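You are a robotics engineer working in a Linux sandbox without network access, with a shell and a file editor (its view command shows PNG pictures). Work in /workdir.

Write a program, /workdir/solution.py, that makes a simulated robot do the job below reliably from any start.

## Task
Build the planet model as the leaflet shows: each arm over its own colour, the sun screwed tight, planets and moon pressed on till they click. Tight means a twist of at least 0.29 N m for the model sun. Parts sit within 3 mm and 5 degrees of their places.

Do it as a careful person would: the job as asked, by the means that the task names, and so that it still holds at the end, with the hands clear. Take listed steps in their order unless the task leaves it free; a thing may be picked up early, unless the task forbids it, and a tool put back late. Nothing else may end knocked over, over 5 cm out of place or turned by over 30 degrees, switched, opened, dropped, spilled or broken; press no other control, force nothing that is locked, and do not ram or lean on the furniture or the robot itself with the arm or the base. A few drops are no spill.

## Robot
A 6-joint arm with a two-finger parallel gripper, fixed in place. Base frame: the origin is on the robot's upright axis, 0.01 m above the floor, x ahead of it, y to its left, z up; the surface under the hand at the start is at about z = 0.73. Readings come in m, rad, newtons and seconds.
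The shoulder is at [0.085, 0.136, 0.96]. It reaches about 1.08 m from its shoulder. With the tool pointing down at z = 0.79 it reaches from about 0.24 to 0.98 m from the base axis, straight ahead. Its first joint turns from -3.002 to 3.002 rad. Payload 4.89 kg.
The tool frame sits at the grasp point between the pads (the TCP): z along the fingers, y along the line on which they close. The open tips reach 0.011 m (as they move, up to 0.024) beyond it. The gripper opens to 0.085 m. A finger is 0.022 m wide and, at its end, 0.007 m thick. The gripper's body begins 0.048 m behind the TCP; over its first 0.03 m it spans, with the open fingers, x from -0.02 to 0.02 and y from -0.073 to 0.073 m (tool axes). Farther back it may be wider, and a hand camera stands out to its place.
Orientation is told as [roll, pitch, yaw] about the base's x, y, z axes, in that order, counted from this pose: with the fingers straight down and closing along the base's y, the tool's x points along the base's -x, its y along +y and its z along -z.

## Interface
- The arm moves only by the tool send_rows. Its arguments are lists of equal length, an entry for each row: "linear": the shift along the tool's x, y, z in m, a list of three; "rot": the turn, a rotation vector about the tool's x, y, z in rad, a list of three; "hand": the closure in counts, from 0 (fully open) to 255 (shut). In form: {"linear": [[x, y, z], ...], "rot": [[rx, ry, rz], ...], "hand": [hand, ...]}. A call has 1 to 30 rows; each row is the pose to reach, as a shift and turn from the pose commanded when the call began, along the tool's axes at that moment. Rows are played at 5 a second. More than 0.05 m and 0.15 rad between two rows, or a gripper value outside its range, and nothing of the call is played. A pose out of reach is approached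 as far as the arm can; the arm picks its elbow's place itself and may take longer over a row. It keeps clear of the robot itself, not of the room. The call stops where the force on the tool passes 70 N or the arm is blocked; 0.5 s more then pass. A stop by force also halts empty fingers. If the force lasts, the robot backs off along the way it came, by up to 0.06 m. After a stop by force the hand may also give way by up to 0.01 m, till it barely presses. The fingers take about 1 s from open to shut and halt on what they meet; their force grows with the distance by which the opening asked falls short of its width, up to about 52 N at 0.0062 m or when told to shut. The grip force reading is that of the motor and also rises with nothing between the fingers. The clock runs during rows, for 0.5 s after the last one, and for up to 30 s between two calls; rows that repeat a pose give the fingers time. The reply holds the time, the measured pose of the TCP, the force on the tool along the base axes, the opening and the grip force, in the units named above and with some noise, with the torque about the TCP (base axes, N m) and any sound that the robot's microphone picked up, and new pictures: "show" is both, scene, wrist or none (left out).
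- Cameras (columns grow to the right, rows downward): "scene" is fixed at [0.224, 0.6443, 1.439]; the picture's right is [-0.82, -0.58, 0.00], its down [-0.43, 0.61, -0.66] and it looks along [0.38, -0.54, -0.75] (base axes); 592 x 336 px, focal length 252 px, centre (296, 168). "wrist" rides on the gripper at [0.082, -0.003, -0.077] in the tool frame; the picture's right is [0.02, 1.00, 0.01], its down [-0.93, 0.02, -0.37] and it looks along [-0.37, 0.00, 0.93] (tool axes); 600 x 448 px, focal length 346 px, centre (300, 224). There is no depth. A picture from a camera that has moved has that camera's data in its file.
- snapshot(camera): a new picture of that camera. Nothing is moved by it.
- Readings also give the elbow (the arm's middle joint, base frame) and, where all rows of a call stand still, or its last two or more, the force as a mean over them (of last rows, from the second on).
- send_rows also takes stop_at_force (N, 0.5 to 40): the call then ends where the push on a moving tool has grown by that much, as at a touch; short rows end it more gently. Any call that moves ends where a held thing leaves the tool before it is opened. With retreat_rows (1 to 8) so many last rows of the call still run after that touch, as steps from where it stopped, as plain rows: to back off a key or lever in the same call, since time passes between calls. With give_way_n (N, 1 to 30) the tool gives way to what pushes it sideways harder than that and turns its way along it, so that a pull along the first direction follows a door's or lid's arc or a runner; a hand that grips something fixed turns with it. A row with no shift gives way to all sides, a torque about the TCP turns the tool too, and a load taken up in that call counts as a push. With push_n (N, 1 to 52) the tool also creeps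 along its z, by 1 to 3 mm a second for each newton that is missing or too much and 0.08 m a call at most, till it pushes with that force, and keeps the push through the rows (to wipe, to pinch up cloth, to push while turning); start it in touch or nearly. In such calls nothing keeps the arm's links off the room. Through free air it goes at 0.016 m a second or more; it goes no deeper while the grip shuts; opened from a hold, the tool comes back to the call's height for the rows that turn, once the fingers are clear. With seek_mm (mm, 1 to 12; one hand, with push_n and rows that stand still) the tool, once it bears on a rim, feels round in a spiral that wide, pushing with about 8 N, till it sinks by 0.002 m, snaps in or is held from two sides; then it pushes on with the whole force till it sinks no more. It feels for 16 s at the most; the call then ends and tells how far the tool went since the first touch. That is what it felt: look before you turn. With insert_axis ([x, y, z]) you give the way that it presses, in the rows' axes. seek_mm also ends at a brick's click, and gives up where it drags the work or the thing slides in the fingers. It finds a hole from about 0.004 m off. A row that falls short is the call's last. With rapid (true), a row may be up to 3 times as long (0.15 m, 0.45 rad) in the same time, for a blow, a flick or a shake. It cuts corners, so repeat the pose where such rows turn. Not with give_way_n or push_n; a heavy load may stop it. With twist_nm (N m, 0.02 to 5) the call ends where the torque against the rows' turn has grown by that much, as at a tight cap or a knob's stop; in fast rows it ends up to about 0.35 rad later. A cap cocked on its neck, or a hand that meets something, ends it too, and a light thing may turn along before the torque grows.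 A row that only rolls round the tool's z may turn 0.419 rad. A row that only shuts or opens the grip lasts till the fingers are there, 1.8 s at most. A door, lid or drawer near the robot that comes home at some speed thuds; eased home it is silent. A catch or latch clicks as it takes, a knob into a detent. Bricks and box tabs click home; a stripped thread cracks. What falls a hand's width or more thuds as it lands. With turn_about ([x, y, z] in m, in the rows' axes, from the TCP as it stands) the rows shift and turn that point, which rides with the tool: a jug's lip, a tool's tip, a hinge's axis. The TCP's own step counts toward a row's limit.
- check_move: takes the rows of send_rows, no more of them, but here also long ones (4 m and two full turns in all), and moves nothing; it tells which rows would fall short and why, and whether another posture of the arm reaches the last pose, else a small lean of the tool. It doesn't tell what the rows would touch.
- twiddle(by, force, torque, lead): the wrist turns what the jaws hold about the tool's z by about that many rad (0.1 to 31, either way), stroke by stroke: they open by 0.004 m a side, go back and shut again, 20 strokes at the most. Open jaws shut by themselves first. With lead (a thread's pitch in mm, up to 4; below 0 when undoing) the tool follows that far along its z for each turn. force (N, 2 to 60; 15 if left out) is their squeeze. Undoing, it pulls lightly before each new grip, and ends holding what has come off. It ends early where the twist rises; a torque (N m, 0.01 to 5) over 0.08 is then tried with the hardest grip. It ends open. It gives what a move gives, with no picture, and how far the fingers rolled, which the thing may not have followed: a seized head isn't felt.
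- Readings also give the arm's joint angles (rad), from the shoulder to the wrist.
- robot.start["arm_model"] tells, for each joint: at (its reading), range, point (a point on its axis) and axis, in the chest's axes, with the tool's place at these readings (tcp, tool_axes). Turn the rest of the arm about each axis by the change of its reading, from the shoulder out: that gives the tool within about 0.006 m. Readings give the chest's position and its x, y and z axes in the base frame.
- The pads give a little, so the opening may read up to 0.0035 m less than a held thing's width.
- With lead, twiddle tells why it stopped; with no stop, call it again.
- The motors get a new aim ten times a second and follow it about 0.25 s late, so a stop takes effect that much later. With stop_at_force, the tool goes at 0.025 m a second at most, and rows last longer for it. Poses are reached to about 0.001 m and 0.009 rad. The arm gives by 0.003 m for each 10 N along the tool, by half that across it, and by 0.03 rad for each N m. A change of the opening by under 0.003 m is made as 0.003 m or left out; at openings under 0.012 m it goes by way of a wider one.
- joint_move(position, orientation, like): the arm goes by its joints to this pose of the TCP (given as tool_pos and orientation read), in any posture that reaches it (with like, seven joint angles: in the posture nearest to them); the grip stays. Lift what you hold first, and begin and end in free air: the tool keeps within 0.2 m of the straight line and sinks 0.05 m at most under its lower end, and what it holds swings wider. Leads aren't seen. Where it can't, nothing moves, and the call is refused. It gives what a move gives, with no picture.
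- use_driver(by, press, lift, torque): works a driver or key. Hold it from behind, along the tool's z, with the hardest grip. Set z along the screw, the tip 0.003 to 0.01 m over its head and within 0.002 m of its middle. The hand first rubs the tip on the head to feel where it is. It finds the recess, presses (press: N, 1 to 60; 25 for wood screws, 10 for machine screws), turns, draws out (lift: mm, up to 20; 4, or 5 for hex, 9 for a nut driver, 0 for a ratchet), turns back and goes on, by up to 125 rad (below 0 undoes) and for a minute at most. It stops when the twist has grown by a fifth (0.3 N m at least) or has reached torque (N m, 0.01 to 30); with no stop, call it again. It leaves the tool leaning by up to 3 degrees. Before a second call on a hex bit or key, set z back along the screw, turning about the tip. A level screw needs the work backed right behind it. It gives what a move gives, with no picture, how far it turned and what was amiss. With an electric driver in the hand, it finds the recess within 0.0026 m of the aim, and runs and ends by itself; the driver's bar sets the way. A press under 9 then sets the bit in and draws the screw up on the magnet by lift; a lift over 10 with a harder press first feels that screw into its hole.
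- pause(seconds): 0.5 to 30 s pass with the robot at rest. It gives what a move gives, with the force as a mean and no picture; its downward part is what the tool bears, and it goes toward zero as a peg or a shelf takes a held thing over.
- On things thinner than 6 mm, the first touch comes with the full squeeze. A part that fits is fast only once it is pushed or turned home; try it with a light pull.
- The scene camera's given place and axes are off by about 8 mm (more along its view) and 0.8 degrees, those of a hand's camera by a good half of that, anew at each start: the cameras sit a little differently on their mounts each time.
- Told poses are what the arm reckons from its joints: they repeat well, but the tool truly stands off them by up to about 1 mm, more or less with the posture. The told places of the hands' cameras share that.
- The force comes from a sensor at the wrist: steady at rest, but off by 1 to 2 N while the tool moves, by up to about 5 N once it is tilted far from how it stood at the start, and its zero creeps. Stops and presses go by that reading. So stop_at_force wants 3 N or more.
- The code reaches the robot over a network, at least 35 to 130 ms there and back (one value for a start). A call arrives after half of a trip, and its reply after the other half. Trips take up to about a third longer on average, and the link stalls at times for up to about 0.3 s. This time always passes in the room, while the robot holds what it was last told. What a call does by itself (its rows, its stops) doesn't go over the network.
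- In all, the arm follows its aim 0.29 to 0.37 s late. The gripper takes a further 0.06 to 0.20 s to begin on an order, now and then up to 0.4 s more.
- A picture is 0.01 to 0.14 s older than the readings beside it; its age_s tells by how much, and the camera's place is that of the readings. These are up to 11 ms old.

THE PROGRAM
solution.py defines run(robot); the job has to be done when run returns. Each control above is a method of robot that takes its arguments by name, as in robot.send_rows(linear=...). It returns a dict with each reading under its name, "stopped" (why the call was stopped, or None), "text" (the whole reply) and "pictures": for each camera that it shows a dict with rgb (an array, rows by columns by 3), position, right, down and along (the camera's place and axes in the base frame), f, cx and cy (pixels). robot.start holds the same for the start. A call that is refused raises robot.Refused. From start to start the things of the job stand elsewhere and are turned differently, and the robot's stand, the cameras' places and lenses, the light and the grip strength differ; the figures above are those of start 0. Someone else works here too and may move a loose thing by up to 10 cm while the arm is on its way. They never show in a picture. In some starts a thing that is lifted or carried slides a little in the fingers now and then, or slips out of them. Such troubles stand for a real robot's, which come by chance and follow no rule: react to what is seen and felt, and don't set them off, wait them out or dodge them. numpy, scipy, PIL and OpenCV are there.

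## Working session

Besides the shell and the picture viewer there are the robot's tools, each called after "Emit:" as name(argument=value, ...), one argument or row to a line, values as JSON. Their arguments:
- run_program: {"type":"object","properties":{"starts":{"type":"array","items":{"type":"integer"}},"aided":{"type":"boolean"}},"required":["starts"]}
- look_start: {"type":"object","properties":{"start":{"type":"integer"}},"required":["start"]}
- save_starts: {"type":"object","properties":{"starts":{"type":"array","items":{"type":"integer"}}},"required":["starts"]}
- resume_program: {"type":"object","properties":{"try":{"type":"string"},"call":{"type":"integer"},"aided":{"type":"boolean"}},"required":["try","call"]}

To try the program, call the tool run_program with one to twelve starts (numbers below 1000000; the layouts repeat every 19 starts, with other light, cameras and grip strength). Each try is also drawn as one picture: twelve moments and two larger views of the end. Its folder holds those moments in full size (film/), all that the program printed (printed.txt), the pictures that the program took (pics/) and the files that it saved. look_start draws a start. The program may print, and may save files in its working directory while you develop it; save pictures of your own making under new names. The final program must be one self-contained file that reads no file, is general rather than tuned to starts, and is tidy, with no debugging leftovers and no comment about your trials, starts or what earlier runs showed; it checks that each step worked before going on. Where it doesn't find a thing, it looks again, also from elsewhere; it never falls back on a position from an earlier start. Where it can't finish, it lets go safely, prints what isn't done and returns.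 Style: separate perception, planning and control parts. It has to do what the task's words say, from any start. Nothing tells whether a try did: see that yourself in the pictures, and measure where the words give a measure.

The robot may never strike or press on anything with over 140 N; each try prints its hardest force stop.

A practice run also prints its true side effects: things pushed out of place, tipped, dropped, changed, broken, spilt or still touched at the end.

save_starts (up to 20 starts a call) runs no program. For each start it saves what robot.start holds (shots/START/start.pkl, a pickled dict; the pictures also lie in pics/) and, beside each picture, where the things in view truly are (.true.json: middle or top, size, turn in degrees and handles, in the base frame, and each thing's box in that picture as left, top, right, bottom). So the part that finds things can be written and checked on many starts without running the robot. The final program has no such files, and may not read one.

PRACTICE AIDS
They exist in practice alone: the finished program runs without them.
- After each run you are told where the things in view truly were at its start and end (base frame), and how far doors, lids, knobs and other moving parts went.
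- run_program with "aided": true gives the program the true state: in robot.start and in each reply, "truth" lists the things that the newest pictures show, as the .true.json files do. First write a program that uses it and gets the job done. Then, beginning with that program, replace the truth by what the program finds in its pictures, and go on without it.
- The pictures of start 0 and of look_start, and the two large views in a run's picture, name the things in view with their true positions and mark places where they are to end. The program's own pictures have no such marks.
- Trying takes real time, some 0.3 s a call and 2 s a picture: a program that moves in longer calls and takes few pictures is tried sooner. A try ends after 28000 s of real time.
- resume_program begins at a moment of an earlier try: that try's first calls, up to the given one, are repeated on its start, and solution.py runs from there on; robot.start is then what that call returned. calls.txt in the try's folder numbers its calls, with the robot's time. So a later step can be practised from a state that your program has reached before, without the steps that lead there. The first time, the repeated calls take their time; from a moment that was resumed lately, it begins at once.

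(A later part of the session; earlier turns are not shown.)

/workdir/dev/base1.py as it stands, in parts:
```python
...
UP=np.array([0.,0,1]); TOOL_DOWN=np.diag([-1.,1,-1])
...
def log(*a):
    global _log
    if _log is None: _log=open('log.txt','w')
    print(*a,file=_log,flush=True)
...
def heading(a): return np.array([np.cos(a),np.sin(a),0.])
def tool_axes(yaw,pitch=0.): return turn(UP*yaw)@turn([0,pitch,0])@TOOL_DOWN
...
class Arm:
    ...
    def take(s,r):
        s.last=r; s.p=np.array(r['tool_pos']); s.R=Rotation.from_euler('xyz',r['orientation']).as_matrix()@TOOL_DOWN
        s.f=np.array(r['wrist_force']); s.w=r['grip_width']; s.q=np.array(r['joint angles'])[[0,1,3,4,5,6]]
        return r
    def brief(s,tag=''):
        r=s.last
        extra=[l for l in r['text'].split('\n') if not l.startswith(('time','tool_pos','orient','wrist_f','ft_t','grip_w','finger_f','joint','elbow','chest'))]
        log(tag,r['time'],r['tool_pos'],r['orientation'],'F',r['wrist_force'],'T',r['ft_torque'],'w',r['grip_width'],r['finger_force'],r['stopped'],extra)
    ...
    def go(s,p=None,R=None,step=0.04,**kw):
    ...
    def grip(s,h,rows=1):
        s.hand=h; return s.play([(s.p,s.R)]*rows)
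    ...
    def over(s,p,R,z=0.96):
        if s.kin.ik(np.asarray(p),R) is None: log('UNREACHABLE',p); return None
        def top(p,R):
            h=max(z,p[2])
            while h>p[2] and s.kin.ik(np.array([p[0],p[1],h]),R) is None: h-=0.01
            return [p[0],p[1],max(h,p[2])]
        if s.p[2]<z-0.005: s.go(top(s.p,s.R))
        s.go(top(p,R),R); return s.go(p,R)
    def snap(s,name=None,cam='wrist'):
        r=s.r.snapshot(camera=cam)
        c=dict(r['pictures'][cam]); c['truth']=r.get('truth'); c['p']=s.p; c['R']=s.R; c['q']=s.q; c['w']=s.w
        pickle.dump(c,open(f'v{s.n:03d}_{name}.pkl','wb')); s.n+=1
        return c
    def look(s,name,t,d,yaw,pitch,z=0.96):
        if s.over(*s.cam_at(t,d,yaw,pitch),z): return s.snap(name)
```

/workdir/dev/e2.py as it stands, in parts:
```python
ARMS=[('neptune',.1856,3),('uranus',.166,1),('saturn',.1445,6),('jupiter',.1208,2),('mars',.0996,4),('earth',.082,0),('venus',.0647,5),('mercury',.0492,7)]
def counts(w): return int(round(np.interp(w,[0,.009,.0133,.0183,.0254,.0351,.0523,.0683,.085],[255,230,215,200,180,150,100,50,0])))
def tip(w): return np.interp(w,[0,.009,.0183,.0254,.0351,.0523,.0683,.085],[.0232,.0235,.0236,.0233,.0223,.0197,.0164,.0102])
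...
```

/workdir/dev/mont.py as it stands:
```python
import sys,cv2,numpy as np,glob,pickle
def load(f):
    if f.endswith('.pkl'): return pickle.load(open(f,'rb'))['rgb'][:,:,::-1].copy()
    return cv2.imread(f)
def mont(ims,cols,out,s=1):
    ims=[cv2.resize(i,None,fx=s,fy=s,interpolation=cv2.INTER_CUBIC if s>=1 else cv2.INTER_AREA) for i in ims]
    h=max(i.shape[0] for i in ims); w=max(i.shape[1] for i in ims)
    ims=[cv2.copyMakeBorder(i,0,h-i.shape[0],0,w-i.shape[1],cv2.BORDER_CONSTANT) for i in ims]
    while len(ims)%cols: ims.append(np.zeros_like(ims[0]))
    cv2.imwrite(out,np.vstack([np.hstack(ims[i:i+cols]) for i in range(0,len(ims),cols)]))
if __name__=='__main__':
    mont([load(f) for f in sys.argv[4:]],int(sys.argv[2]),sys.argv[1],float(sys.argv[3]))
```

```bash
cd /workdir
cat > dev/e3.py <<'E'
def pick(a,c,r,yaw,below):
    R=tool_axes(yaw); p=np.array(c)+UP*(tip(2*r)-below)
    a.hand=counts(2*r+.012); a.over(p+UP*.03,R); a.go(p,R,step=.005,stop_at_force=4); a.brief('down'); a.grip(255,2); a.brief('grip'); return p-c
def run(robot):
    global a
    a=Arm(robot); S=np.array([.684,.265,.739]); a.hand=counts(.04)
    off=pick(a,[.551,-.135,.739+.0218],.0233,0,.008)
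    R=tool_axes(0); p=S+UP*.0218+off
    a.over(p+UP*.155,R,1.0); a.snap('sun')
    a.go(p+UP*.13,R,step=.001,stop_at_force=4); a.brief('touch'); log('h',a.p-p)
    for i in range(4):
        a.take(robot.twiddle(by=31,force=20,torque=0.36,lead=1.0)); a.brief('twiddle'); log('h',a.p-p)
        for t in a.snap('sun')['truth']:
            if 'sun' in t['name'] or 'stand' in t['name']: log(t)
        if 'twist' in a.last['text']: break
    a.hand=counts(.06); a.grip(a.hand); a.go(a.p+UP*.06)
    a.look('done',S+UP*.12,.18,0,-.8,1.0)
    for n,c,r,yaw in [('jupiter',[0.558, 0.083, .739+.020],.0177,0),('mars',[0.665, -0.136,.739+.0105],.009,1.57),('uranus',[0.829, -0.132,.739+.0145],.0125,1.57),('neptune',[0.838, -0.039,.747+.014],.012,0)]:
        i=[x[0] for x in ARMS].index(n); _,L,k=ARMS[i]; log('==',n)
        off=pick(a,c,r,yaw,.007)
        p=S+heading(SY+k*np.pi/4)*L+UP*(.0232+.0118*i+.0206+r+.002)+off
        R=tool_axes(0.3); a.over(p+UP*.014,R,1.0); a.snap(n)
        for f in (3,6,10,15,22):
            a.go(p-UP*.012,R,step=.0006,stop_at_force=f); a.brief(f'press{f}'); log('h',a.p-p)
            if 'click' in a.last['text'] or not a.last['stopped']: break
        a.grip(counts(2*r+.01),2); a.brief('open'); a.go(p+UP*.04,R)
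        for t in a.snap(n)['truth']:
            if n in t['name'] or 'stand' in t['name']: log(t)
E
cat dev/base1.py dev/e2.py dev/e3.py > solution.py
```

```text
(no output)
```

Emit:
resume_program(
  try="012_start38",
  call=131,
  aided=true,
)

```text
start 38: the program ran to its end; ended at 667 s after 81 calls; force stops 0; side effects: none; picture: runs/013_start38/film.png
truly, at the start (base frame, m): planet stand middle [0.684, 0.265, 0.814], turned -140.0 degrees; planet arm middle [0.754, 0.571, 0.753], turned 88.0 degrees; planet arm middle [0.868, 0.542, 0.753], turned -83.0 degrees; planet arm middle [0.797, 0.581, 0.753], turned 97.0 degrees; planet arm middle [0.676, 0.568, 0.753], turned 105.0 degrees; planet arm middle [0.617, 0.588, 0.753], turned 74.0 degrees; planet arm middle [0.639, 0.046, 0.753], turned -174.0 degrees; planet arm middle [0.562, 0.674, 0.753], turned 1.0 degrees; planet arm middle [0.515, 0.206, 0.744], turned 113.0 degrees; brass sleeve middle [0.542, 0.273, 0.748], turned -33.0 degrees; planet uranus middle [0.829, -0.132, 0.753], turned 93.0 degrees; planet saturn middle [0.675, -0.074, 0.755], turned 154.0 degrees; planet jupiter middle [0.558, 0.083, 0.758], turned -77.0 degrees; planet mars middle [0.665, -0.136, 0.748], turned -13.0 degrees; planet earth middle [0.9, 0.095, 0.742], turned -103.0 degrees; planet venus middle [0.641, -0.188, 0.741], turned -28.0 degrees
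truly, at the end (base frame, m): planet stand middle [0.687, 0.262, 0.814], turned 102.0 degrees; planet arm middle [0.639, 0.189, 0.778], turned -123.0 degrees; planet arm middle [0.621, 0.304, 0.79], turned 147.0 degrees; planet arm middle [0.752, 0.277, 0.802], turned 12.0 degrees; planet arm middle [0.632, 0.25, 0.813], turned -168.0 degrees; planet arm middle [0.696, 0.219, 0.825], turned -78.0 degrees; planet arm middle [0.69, 0.3, 0.837], turned 102.0 degrees; planet arm middle [0.71, 0.247, 0.848], turned -33.0 degrees; planet neptune middle [0.859, 0.278, 0.752], turned 109.0 degrees; planet uranus middle [0.671, 0.099, 0.753], turned 22.0 degrees; planet saturn middle [0.675, -0.074, 0.755], turned 154.0 degrees; planet jupiter middle [0.8, 0.141, 0.758], turned 160.0 degrees; planet mars middle [0.781, 0.291, 0.748], turned -140.0 degrees; planet earth middle [0.9, 0.095, 0.742], turned -103.0 degrees; planet venus middle [0.641, -0.188, 0.741], turned -28.0 degrees; model sun middle [0.687, 0.262, 0.898], turned 40.0 degrees
```

```bash
cd /workdir; d=$(ls -d runs/*|tail -1); echo $d; sed 's/stopped in row \([0-9]*\): the force on the tool changed[^[]*got/STOP\1/g' $d/log.txt | cut -c1-520; python3 dev/mont.py tmp/a.png 4 0.75 $d/v*.pkl
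```

```text
runs/013_start38
down 235.0 [0.5517, -0.1343, 0.7735] [-0.001, -0.002, -0.005] F [0.7, 0.2, 0.2] T [-0.04, 0.1, 0.02] w 0.0583 0.1 None []
grip 236.9 [0.5517, -0.1344, 0.7739] [-0.003, -0.002, -0.005] F [0.5, 0.2, 0.9] T [-0.04, 0.07, 0.02] w 0.0461 68.3 None ['mean force: [0.48, 0.11, 0.5]']
touch 246.5 [0.6837, 0.2649, 0.9162] [-0.003, 0.0, 0.002] F [0.7, 0.5, 0.2] T [-0.1, 0.12, 0.01] w 0.0461 68.6 STOP15 ["STOP15"]
h [-0.0003 -0.0001  0.1428]
twiddle 316.8 [0.683, 0.2646, 0.9163] [0.0, 0.0, -2.445] F [0.2, 0.3, -0.8] T [-0.04, 0.04, -0.01] w 0.0655 0.0 None ['mean force: [0.32, 0.1, -0.76]', 'fingers rolled: 18.151', 'strokes: 7']
h [-0.001  -0.0004  0.1429]
{'name': 'planet stand', 'centre': [0.683, 0.265, 0.814], 'size': [0.179, 0.179, 0.15], 'yaw': -140.0, 'tilt': 0, 'foot_top_z': [0.739, 0.889]}
{'name': 'model sun', 'centre': [0.683, 0.265, 0.901], 'size': [0.046, 0.046, 0.045], 'yaw': 16.0, 'tilt': 0, 'foot_top_z': [0.879, 0.924]}
twiddle 384.9 [0.6832, 0.2647, 0.9156] [-0.016, 0.012, -2.441] F [-0.3, -0.2, -0.3] T [0.01, -0.04, -0.01] w 0.0671 0.0 None ['mean force: [-0.19, -0.34, -0.38]', 'fingers rolled: 15.708', 'strokes: 6']
h [-0.0008 -0.0003  0.1422]
{'name': 'planet stand', 'centre': [0.683, 0.265, 0.814], 'size': [0.179, 0.179, 0.15], 'yaw': -140.0, 'tilt': 0, 'foot_top_z': [0.739, 0.889]}
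{'name': 'model sun', 'centre': [0.683, 0.265, 0.899], 'size': [0.046, 0.046, 0.045], 'yaw': -164.0, 'tilt': 0, 'foot_top_z': [0.876, 0.921]}
twiddle 466.3 [0.6847, 0.2644, 0.9168] [0.016, 0.0, -0.306] F [0.0, -0.4, -0.5] T [0.04, 0.0, 0.0] w 0.0668 0.1 None ['mean force: [0.05, -0.63, -0.46]', 'fingers rolled: 10.42', 'strokes: 8']
h [ 0.0007 -0.0006  0.1434]
{'name': 'planet stand', 'centre': [0.685, 0.265, 0.814], 'size': [0.179, 0.179, 0.15], 'yaw': -66.0, 'tilt': 0, 'foot_top_z': [0.739, 0.889]}
twiddle 547.6 [0.6849, 0.2622, 0.9195] [0.009, -0.012, 0.026] F [0.1, 0.3, -0.7] T [-0.05, 0.02, 0.0] w 0.0652 0.0 the twist at the wrist rose to the torque asked for ['mean force: [0.01, 0.24, -0.53]', 'fingers rolled: 9.041', 'strokes: 10', 'stopped: the twist at the wrist rose to the torque asked for']
h [ 0.0009 -0.0028  0.1461]
{'name': 'planet stand', 'centre': [0.687, 0.262, 0.814], 'size': [0.179, 0.179, 0.15], 'yaw': 102.0, 'tilt': 0, 'foot_top_z': [0.739, 0.889]}
== jupiter
down 560.2 [0.5584, 0.0824, 0.7747] [0.0, 0.003, 0.003] F [0.4, 0.2, -0.3] T [-0.05, 0.06, 0.0] w 0.0472 0.0 None []
grip 561.9 [0.558, 0.0828, 0.7748] [-0.007, 0.0, 0.004] F [0.4, 0.8, -0.4] T [-0.11, 0.1, -0.01] w 0.034 79.3 None ['mean force: [0.56, 0.46, -0.35]']
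press3 578.0 [0.7616, 0.173, 0.8404] [0.0, 0.002, 0.305] F [0.1, -0.7, -0.4] T [0.1, 0.01, -0.01] w 0.034 79.4 None []
h [-0.0002  0.0004 -0.0128]
open 579.5 [0.7616, 0.173, 0.8404] [0.0, 0.002, 0.305] F [0.1, -0.8, 0.0] T [0.1, 0.02, -0.01] w 0.0455 0.1 None ['mean force: [0.14, -0.74, -0.08]']
{'name': 'planet stand', 'centre': [0.687, 0.262, 0.814], 'size': [0.179, 0.179, 0.15], 'yaw': 102.0, 'tilt': 0, 'foot_top_z': [0.739, 0.889]}
{'name': 'planet jupiter', 'centre': [0.8, 0.141, 0.758], 'size': [0.035, 0.035, 0.038], 'yaw': 160.0, 'tilt': 154, 'foot_top_z': [0.732, 0.784]}
== mars
down 588.2 [0.6648, -0.1366, 0.7661] [-0.004, 0.002, 1.564] F [0.3, -0.4, -0.2] T [0.05, 0.04, 0.0] w 0.0295 0.0 None []
grip 590.1 [0.6648, -0.1366, 0.7662] [-0.004, 0.002, 1.564] F [0.1, -0.3, 0.1] T [0.03, 0.0, 0.0] w 0.0176 80.0 None ['mean force: [0.24, -0.25, 0.0]']
press3 607.1 [0.7607, 0.3295, 0.8459] [0.007, 0.0, 0.305] F [0.6, 0.0, -0.6] T [-0.02, 0.09, 0.0] w 0.0176 79.2 None []
h [ 0.0005  0.0004 -0.0117]
open 608.5 [0.7608, 0.3295, 0.8458] [0.003, 0.009, 0.305] F [0.7, 0.2, -0.5] T [-0.04, 0.09, 0.01] w 0.0281 0.1 None ['mean force: [0.73, 0.17, -0.63]']
{'name': 'planet stand', 'centre': [0.687, 0.262, 0.814], 'size': [0.179, 0.179, 0.15], 'yaw': 102.0, 'tilt': 0, 'foot_top_z': [0.739, 0.889]}
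{'name': 'planet mars', 'centre': [0.781, 0.291, 0.748], 'size': [0.018, 0.018, 0.019], 'yaw': -140.0, 'tilt': 96, 'foot_top_z': [0.734, 0.762]}
== uranus
down 617.5 [0.8295, -0.132, 0.7698] [0.0, 0.0, 1.569] F [0.5, 0.7, -0.1] T [-0.12, 0.08, 0.01] w 0.0367 0.0 None []
grip 619.4 [0.8295, -0.132, 0.77] [-0.002, 0.0, 1.569] F [0.6, 0.4, 0.2] T [-0.08, 0.06, 0.01] w 0.0248 79.2 None ['mean force: [0.58, 0.34, 0.07]']
press3 636.1 [0.6696, 0.0998, 0.8135] [0.002, 0.0, 0.298] F [0.6, 0.1, -0.9] T [-0.04, 0.11, 0.0] w 0.0248 79.6 None []
h [-0.0002  0.0002 -0.0119]
open 637.6 [0.6695, 0.0998, 0.8134] [-0.004, -0.002, 0.304] F [0.8, 0.3, -0.6] T [-0.05, 0.09, 0.0] w 0.0347 0.1 None ['mean force: [0.62, 0.24, -0.44]']
{'name': 'planet stand', 'centre': [0.687, 0.262, 0.814], 'size': [0.179, 0.179, 0.15], 'yaw': 102.0, 'tilt': 0, 'foot_top_z': [0.739, 0.889]}
{'name': 'planet uranus', 'centre': [0.671, 0.099, 0.753], 'size': [0.025, 0.025, 0.027], 'yaw': 22.0, 'tilt': 0, 'foot_top_z': [0.739, 0.766]}
== neptune
down 645.9 [0.8384, -0.0382, 0.777] [0.004, 0.002, 0.002] F [1.0, -0.2, -0.3] T [0.01, 0.16, 0.0] w 0.0347 0.0 None []
grip 647.6 [0.8384, -0.0383, 0.7771] [0.004, 0.002, 0.002] F [0.8, -0.2, -0.1] T [0.01, 0.12, -0.01] w 0.0239 79.6 None ['mean force: [1.07, -0.24, -0.14]']
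press3 664.1 [0.8689, 0.2489, 0.8011] [0.003, 0.002, 0.295] F [-0.1, 0.7, -1.6] T [-0.12, -0.02, 0.0] w 0.0239 79.8 None []
h [-0.     -0.0002 -0.0121]
open 665.6 [0.8689, 0.2489, 0.8011] [0.003, 0.002, 0.295] F [0.0, 0.9, -1.3] T [-0.15, 0.01, -0.01] w 0.034 0.1 None ['mean force: [-0.09, 0.73, -1.26]']
{'name': 'planet stand', 'centre': [0.687, 0.262, 0.814], 'size': [0.179, 0.179, 0.15], 'yaw': 102.0, 'tilt': 0, 'foot_top_z': [0.739, 0.889]}
{'name': 'planet neptune', 'centre': [0.859, 0.278, 0.752], 'size': [0.024, 0.024, 0.026], 'yaw': 109.0, 'tilt': 154, 'foot_top_z': [0.734, 0.769]}
```

View /workdir/tmp/a.png

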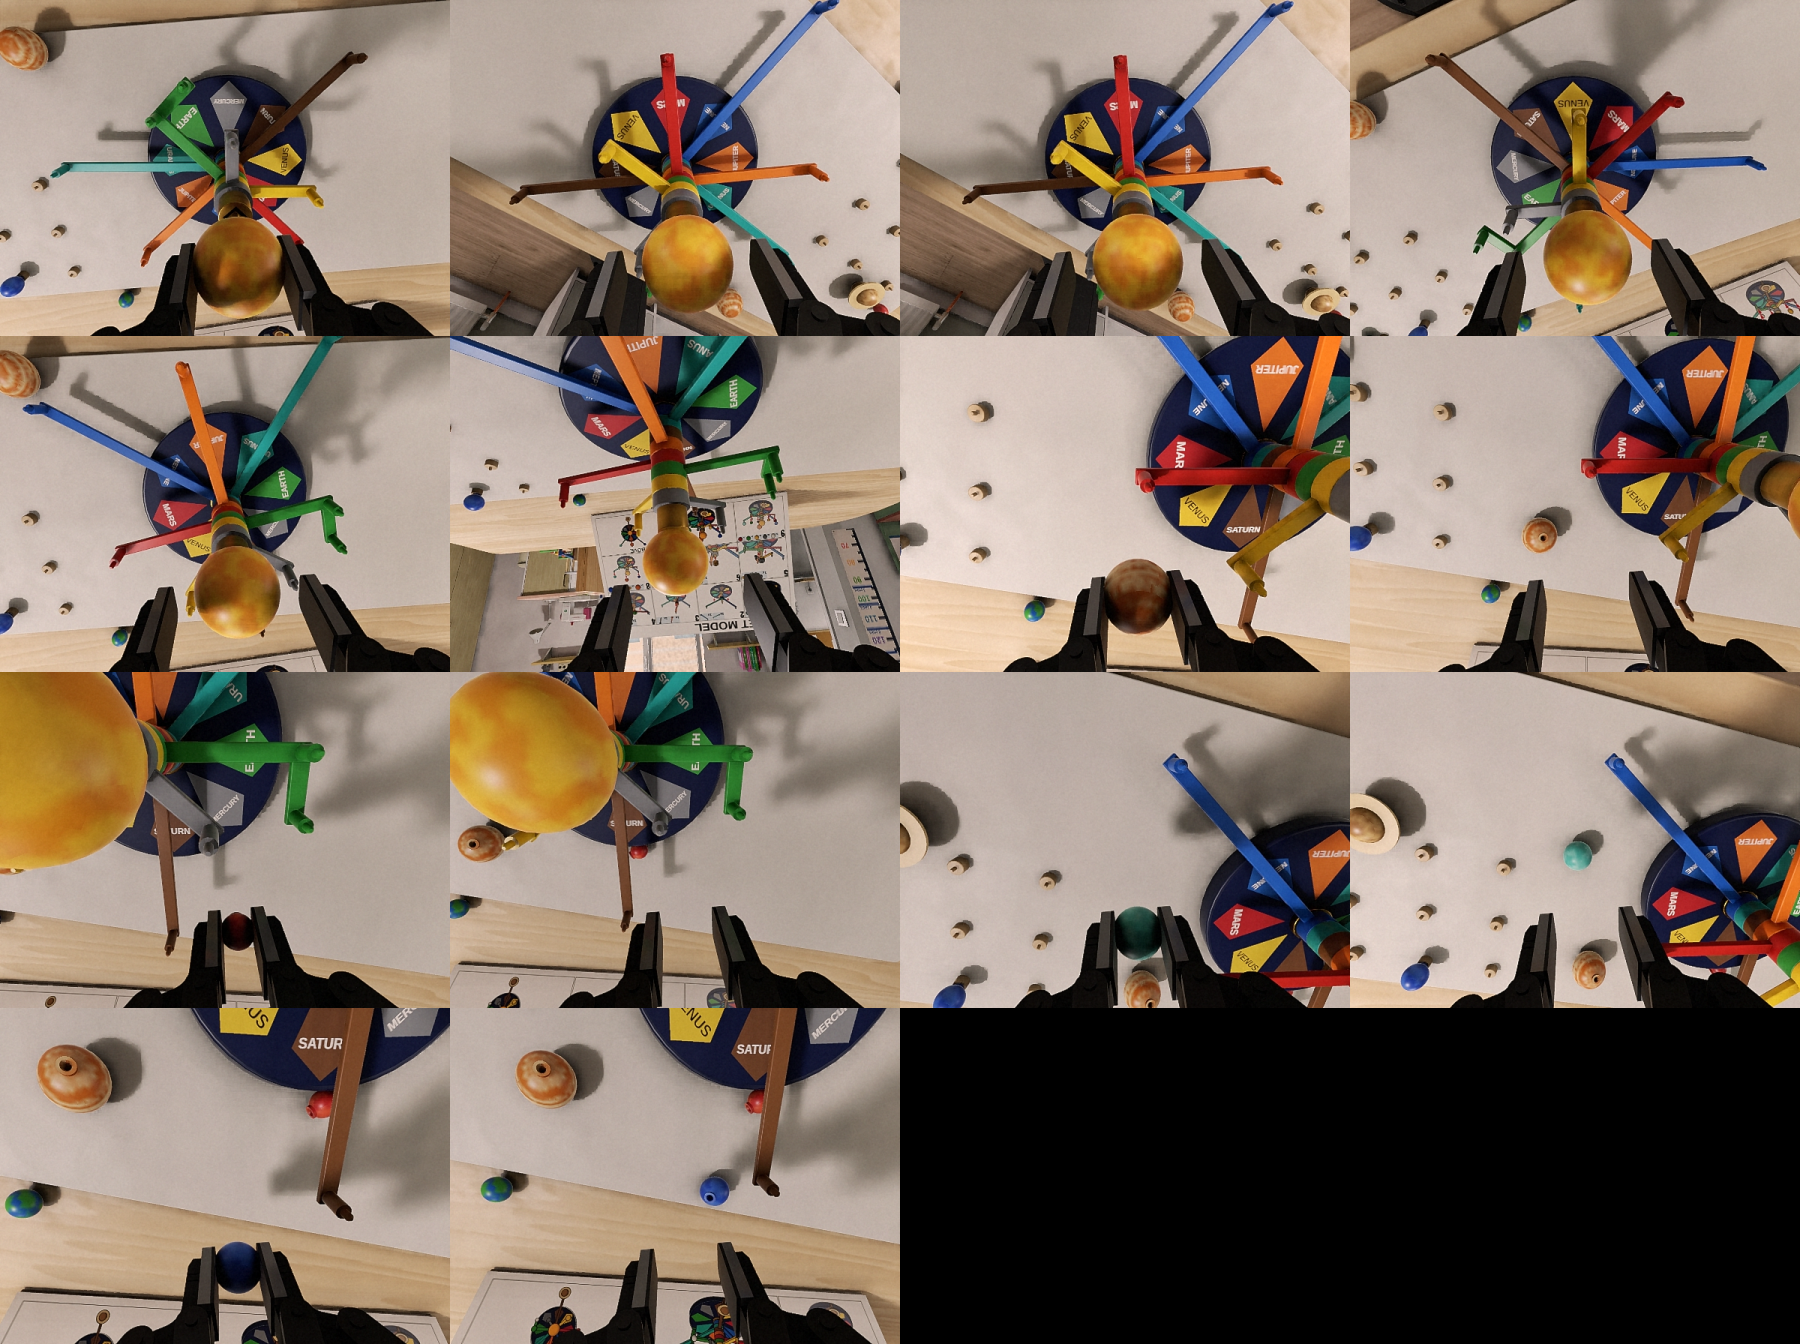

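```bash
cd /workdir && cat dev/base1.py && cat dev/vis0.py
```

```text
import numpy as np, cv2, pickle, time
from scipy.spatial.transform import Rotation
np.set_printoptions(precision=4,suppress=True,linewidth=200)
UP=np.array([0.,0,1]); TOOL_DOWN=np.diag([-1.,1,-1])
_log=None
def log(*a):
    global _log
    if _log is None: _log=open('log.txt','w')
    print(*a,file=_log,flush=True)
def unit(v):
    v=np.asarray(v,float); return v/np.linalg.norm(v,axis=-1,keepdims=True)
def turn(v): return Rotation.from_rotvec(v).as_matrix()
def rotvec(R): return Rotation.from_matrix(R).as_rotvec()
def wrap(a): return (a+np.pi)%(2*np.pi)-np.pi
def heading(a): return np.array([np.cos(a),np.sin(a),0.])
def tool_axes(yaw,pitch=0.): return turn(UP*yaw)@turn([0,pitch,0])@TOOL_DOWN
class Kin:
    def __init__(s,start):
        m=start['arm_model']; P=np.array(m['point']); n=np.array(m['axis'][1])
        s.base=np.array(start['chest position'])+P[0]
        flat=lambda v: np.linalg.norm(v-n*(v@n))
        z=np.array(m['axis'][6]); W=P[6]+z*((P[5]-P[6])@z)
        s.side=(W-P[0])@n; s.upper=flat(P[3]-P[1]); s.fore=flat(P[4]-P[3]); s.link=flat(W-P[4]); s.tool=np.linalg.norm(np.array(m['tcp'])-W)
    def ik(s,p,R):
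        z=R[:,2]; W=p-s.tool*z-s.base; r=np.hypot(W[0],W[1])
        if r<s.side+0.1: return None
        q1=np.arctan2(W[1],W[0])-np.arcsin(s.side/r); e=heading(q1); n=heading(q1+np.pi/2)
        th=np.arctan2(z@e,z[2])%(2*np.pi)-np.pi/2
        d=e*np.sin(th)+UP*np.cos(th); A=W-s.link*d; L=np.hypot(A@e,A[2])
        c=(L*L-s.upper**2-s.fore**2)/(2*s.upper*s.fore)
        if abs(c)>0.99: return None
        q3=np.arccos(c); q2=np.arctan2(A@e,A[2])-np.arctan2(s.fore*np.sin(q3),s.upper+s.fore*c)
        q4=q2+q3+np.pi/2-th; q5=np.arccos(z@n); q6=np.arctan2(-R[:,0]@np.cross(z,d),-R[:,0]@d)
        if abs(q6)>3.03 or q3>2.7: return None
        return np.array([q1,q2,q3,q4,q5,q6])
class Arm:
    def __init__(s,robot):
        s.r=robot; s.take(robot.start); s.hand=0; s.n=0
        try: s.kin=Kin(robot.start)
        except KeyError:
            s.kin=Kin.__new__(Kin); s.kin.__dict__=dict(base=np.array([.06,0,.96]),side=.134,upper=.425,fore=.392,link=.1,tool=.242)
        c=(robot.start.get('pictures') or {}).get('wrist')
        if c is None: c=robot.snapshot(camera='wrist')['pictures']['wrist']
        s.cp=s.R.T@(c['position']-s.p); s.cR=s.R.T@np.array([c['right'],c['down'],c['along']]).T
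    def take(s,r):
        s.last=r; s.p=np.array(r['tool_pos']); s.R=Rotation.from_euler('xyz',r['orientation']).as_matrix()@TOOL_DOWN
        s.f=np.array(r['wrist_force']); s.w=r['grip_width']; s.q=np.array(r['joint angles'])[[0,1,3,4,5,6]]
        return r
    def brief(s,tag=''):
        r=s.last
        extra=[l for l in r['text'].split('\n') if not l.startswith(('time','tool_pos','orient','wrist_f','ft_t','grip_w','finger_f','joint','elbow','chest'))]
        log(tag,r['time'],r['tool_pos'],r['orientation'],'F',r['wrist_force'],'T',r['ft_torque'],'w',r['grip_width'],r['finger_force'],r['stopped'],extra)
    def play(s,poses,**kw):
        return s.take(s.r.send_rows(linear=[(s.R.T@(p-s.p)).tolist() for p,R in poses],rot=[rotvec(s.R.T@R).tolist() for p,R in poses],hand=[s.hand]*len(poses),**kw))
    def split(s,R,near):
        ax=np.cross(-UP,R[:,2]); sn=np.linalg.norm(ax); sw=ax*(np.arctan2(sn,-R[2,2])/sn if sn>1e-9 else 1)
        M=turn(-sw)@R; yaw=np.arctan2(-M[1,0],-M[0,0])
        return sw,near+wrap(yaw-near)
    def go(s,p=None,R=None,step=0.04,**kw):
        p=s.p if p is None else np.asarray(p,float); R=s.R if R is None else R
        q=s.kin.ik(p,R)
        if q is None: log('UNREACHABLE',p); return None
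        for _ in range(20):
            s0,y0=s.split(s.R,s.q[0]-s.q[5]); s1,y1=s.split(R,q[0]-q[5])
            n=int(max(np.linalg.norm(p-s.p)/step,(abs(y1-y0)+np.linalg.norm(s1-s0))/0.14))+1
            P=[(s.p+(p-s.p)*f,turn(s0+(s1-s0)*f)@tool_axes(y0+(y1-y0)*f)) for f in np.arange(1,n+1)/n]
            r=s.play(P[:30],**kw)
            if 'out of reach' in r['text']: s.brief('SHORT'); return r
            if r['stopped'] or n<=30: return r
    def grip(s,h,rows=1):
        s.hand=h; return s.play([(s.p,s.R)]*rows)
    def cam_at(s,target,dist,yaw=0,pitch=0):
        R=tool_axes(yaw,pitch); a=R@s.cR[:,2]
        return np.asarray(target)-a*dist-R@s.cp,R
    def over(s,p,R,z=0.96):
        if s.kin.ik(np.asarray(p),R) is None: log('UNREACHABLE',p); return None
        def top(p,R):
            h=max(z,p[2])
            while h>p[2] and s.kin.ik(np.array([p[0],p[1],h]),R) is None: h-=0.01
            return [p[0],p[1],max(h,p[2])]
        if s.p[2]<z-0.005: s.go(top(s.p,s.R))
        s.go(top(p,R),R); return s.go(p,R)
    def snap(s,name=None,cam='wrist'):
        r=s.r.snapshot(camera=cam)
        c=dict(r['pictures'][cam]); c['truth']=r.get('truth'); c['p']=s.p; c['R']=s.R; c['q']=s.q; c['w']=s.w
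        pickle.dump(c,open(f'v{s.n:03d}_{name}.pkl','wb')); s.n+=1
        return c
    def look(s,name,t,d,yaw,pitch,z=0.96):
        if s.over(*s.cam_at(t,d,yaw,pitch),z): return s.snap(name)
from base1 import *
from scipy.optimize import least_squares
class View:
    def __init__(s,c,cal):
        s.c=c; s.cal=cal; s.rgb=c['rgb']; s.f=c['f']; s.mid=np.array([c['cx'],c['cy']])-0.5
        u,_,vt=np.linalg.svd(np.array([c['right'],c['down'],c['along']]).T); s.A0=u@vt; s.e0=np.array(c['position'])
        s.im=cv2.GaussianBlur(s.rgb.astype('f4')/255,(0,0),0.6); s.upd()
    def upd(s):
        s.A=s.A0@turn(s.cal[3:6]); s.eye=s.e0+s.A0@s.cal[:3]
    def project(s,P):
        d=(P-s.eye)@s.A; m=d[...,:2]/d[...,2:]
        m=m*(1+s.cal[6]+s.cal[7]*(m*m).sum(-1,keepdims=True))
        return s.mid+s.f*m
    def sample(s,uv):
        sh=uv.shape[:-1]; u=uv.reshape(sh[0],-1,2).astype('f4')
        return cv2.remap(s.im,u,None,cv2.INTER_LINEAR,borderValue=(np.nan,)*3).reshape(sh+(3,))
    def edges(s,P,T,reach):
        uv=s.project(P); t=unit(s.project(P+1e-4*T)-uv); n=t[:,::-1]*[1,-1]
        o=np.arange(-reach-1,reach+1.01,0.5)
        pr=s.sample(uv[:,None]+o[None,:,None]*n[:,None])
        g=np.nan_to_num(np.linalg.norm(pr[:,2:]-pr[:,:-2],axis=2)); o=o[1:-1]
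        pk=np.where((g[:,1:-1]>=g[:,2:])&(g[:,1:-1]>g[:,:-2]),g[:,1:-1],0); k=pk.argmax(1)+1; i=np.arange(len(k))
        a,b,c=g[i,k-1],g[i,k],g[i,k+1]
        off=o[k]+0.25*(a-c)/np.minimum(a-2*b+c,-1e-6)
        return uv+off[:,None]*n,n,pk.max(1)
def seg(a,b,n,m=0.12):
    a=np.array(a,float);b=np.array(b,float); t=np.linspace(m,1-m,n)[:,None]
    return a+(b-a)*t,np.tile(unit(b-a),(n,1))
def circ(c,r,n):
    a=np.arange(n)*2*np.pi/n; return np.array(c)+r*np.c_[np.cos(a),np.sin(a),0*a],np.c_[-np.sin(a),np.cos(a),0*a]
def cat(L): return np.vstack([l[0] for l in L]),np.vstack([l[1] for l in L])
def rect(v,c,half,res):
    g=np.arange(-half,half,res); X,Y=np.meshgrid(g,-g)
    return (np.nan_to_num(v.sample(v.project(np.dstack([X,Y,0*X])+c)))[:,:,::-1]*255).astype('u1')
def side(v,c,half,res,grid=0.002,ax=None,gain=1.0):
    c=np.array(c,float)
    if ax is None: ax=unit(np.cross(c-v.eye,UP))
    g=np.arange(-half,half,res); X,Z=np.meshgrid(g,-g)
    uv=v.project(c+X[...,None]*ax+Z[...,None]*UP).astype('f4')
    im=cv2.remap(v.rgb[:,:,::-1].copy(),uv,None,cv2.INTER_CUBIC); im=((im/255.)**(1/gain)*255).astype('u1')
    n=int(half/grid)
    for i in range(-n,n+1):
        for j in range(-n,n+1):
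            cv2.circle(im,(int(round((half+i*grid)/res)),int(round((half+j*grid)/res))),1,(0,0,255) if i%5==0 or j%5==0 else (255,255,0),-1)
    return im
```

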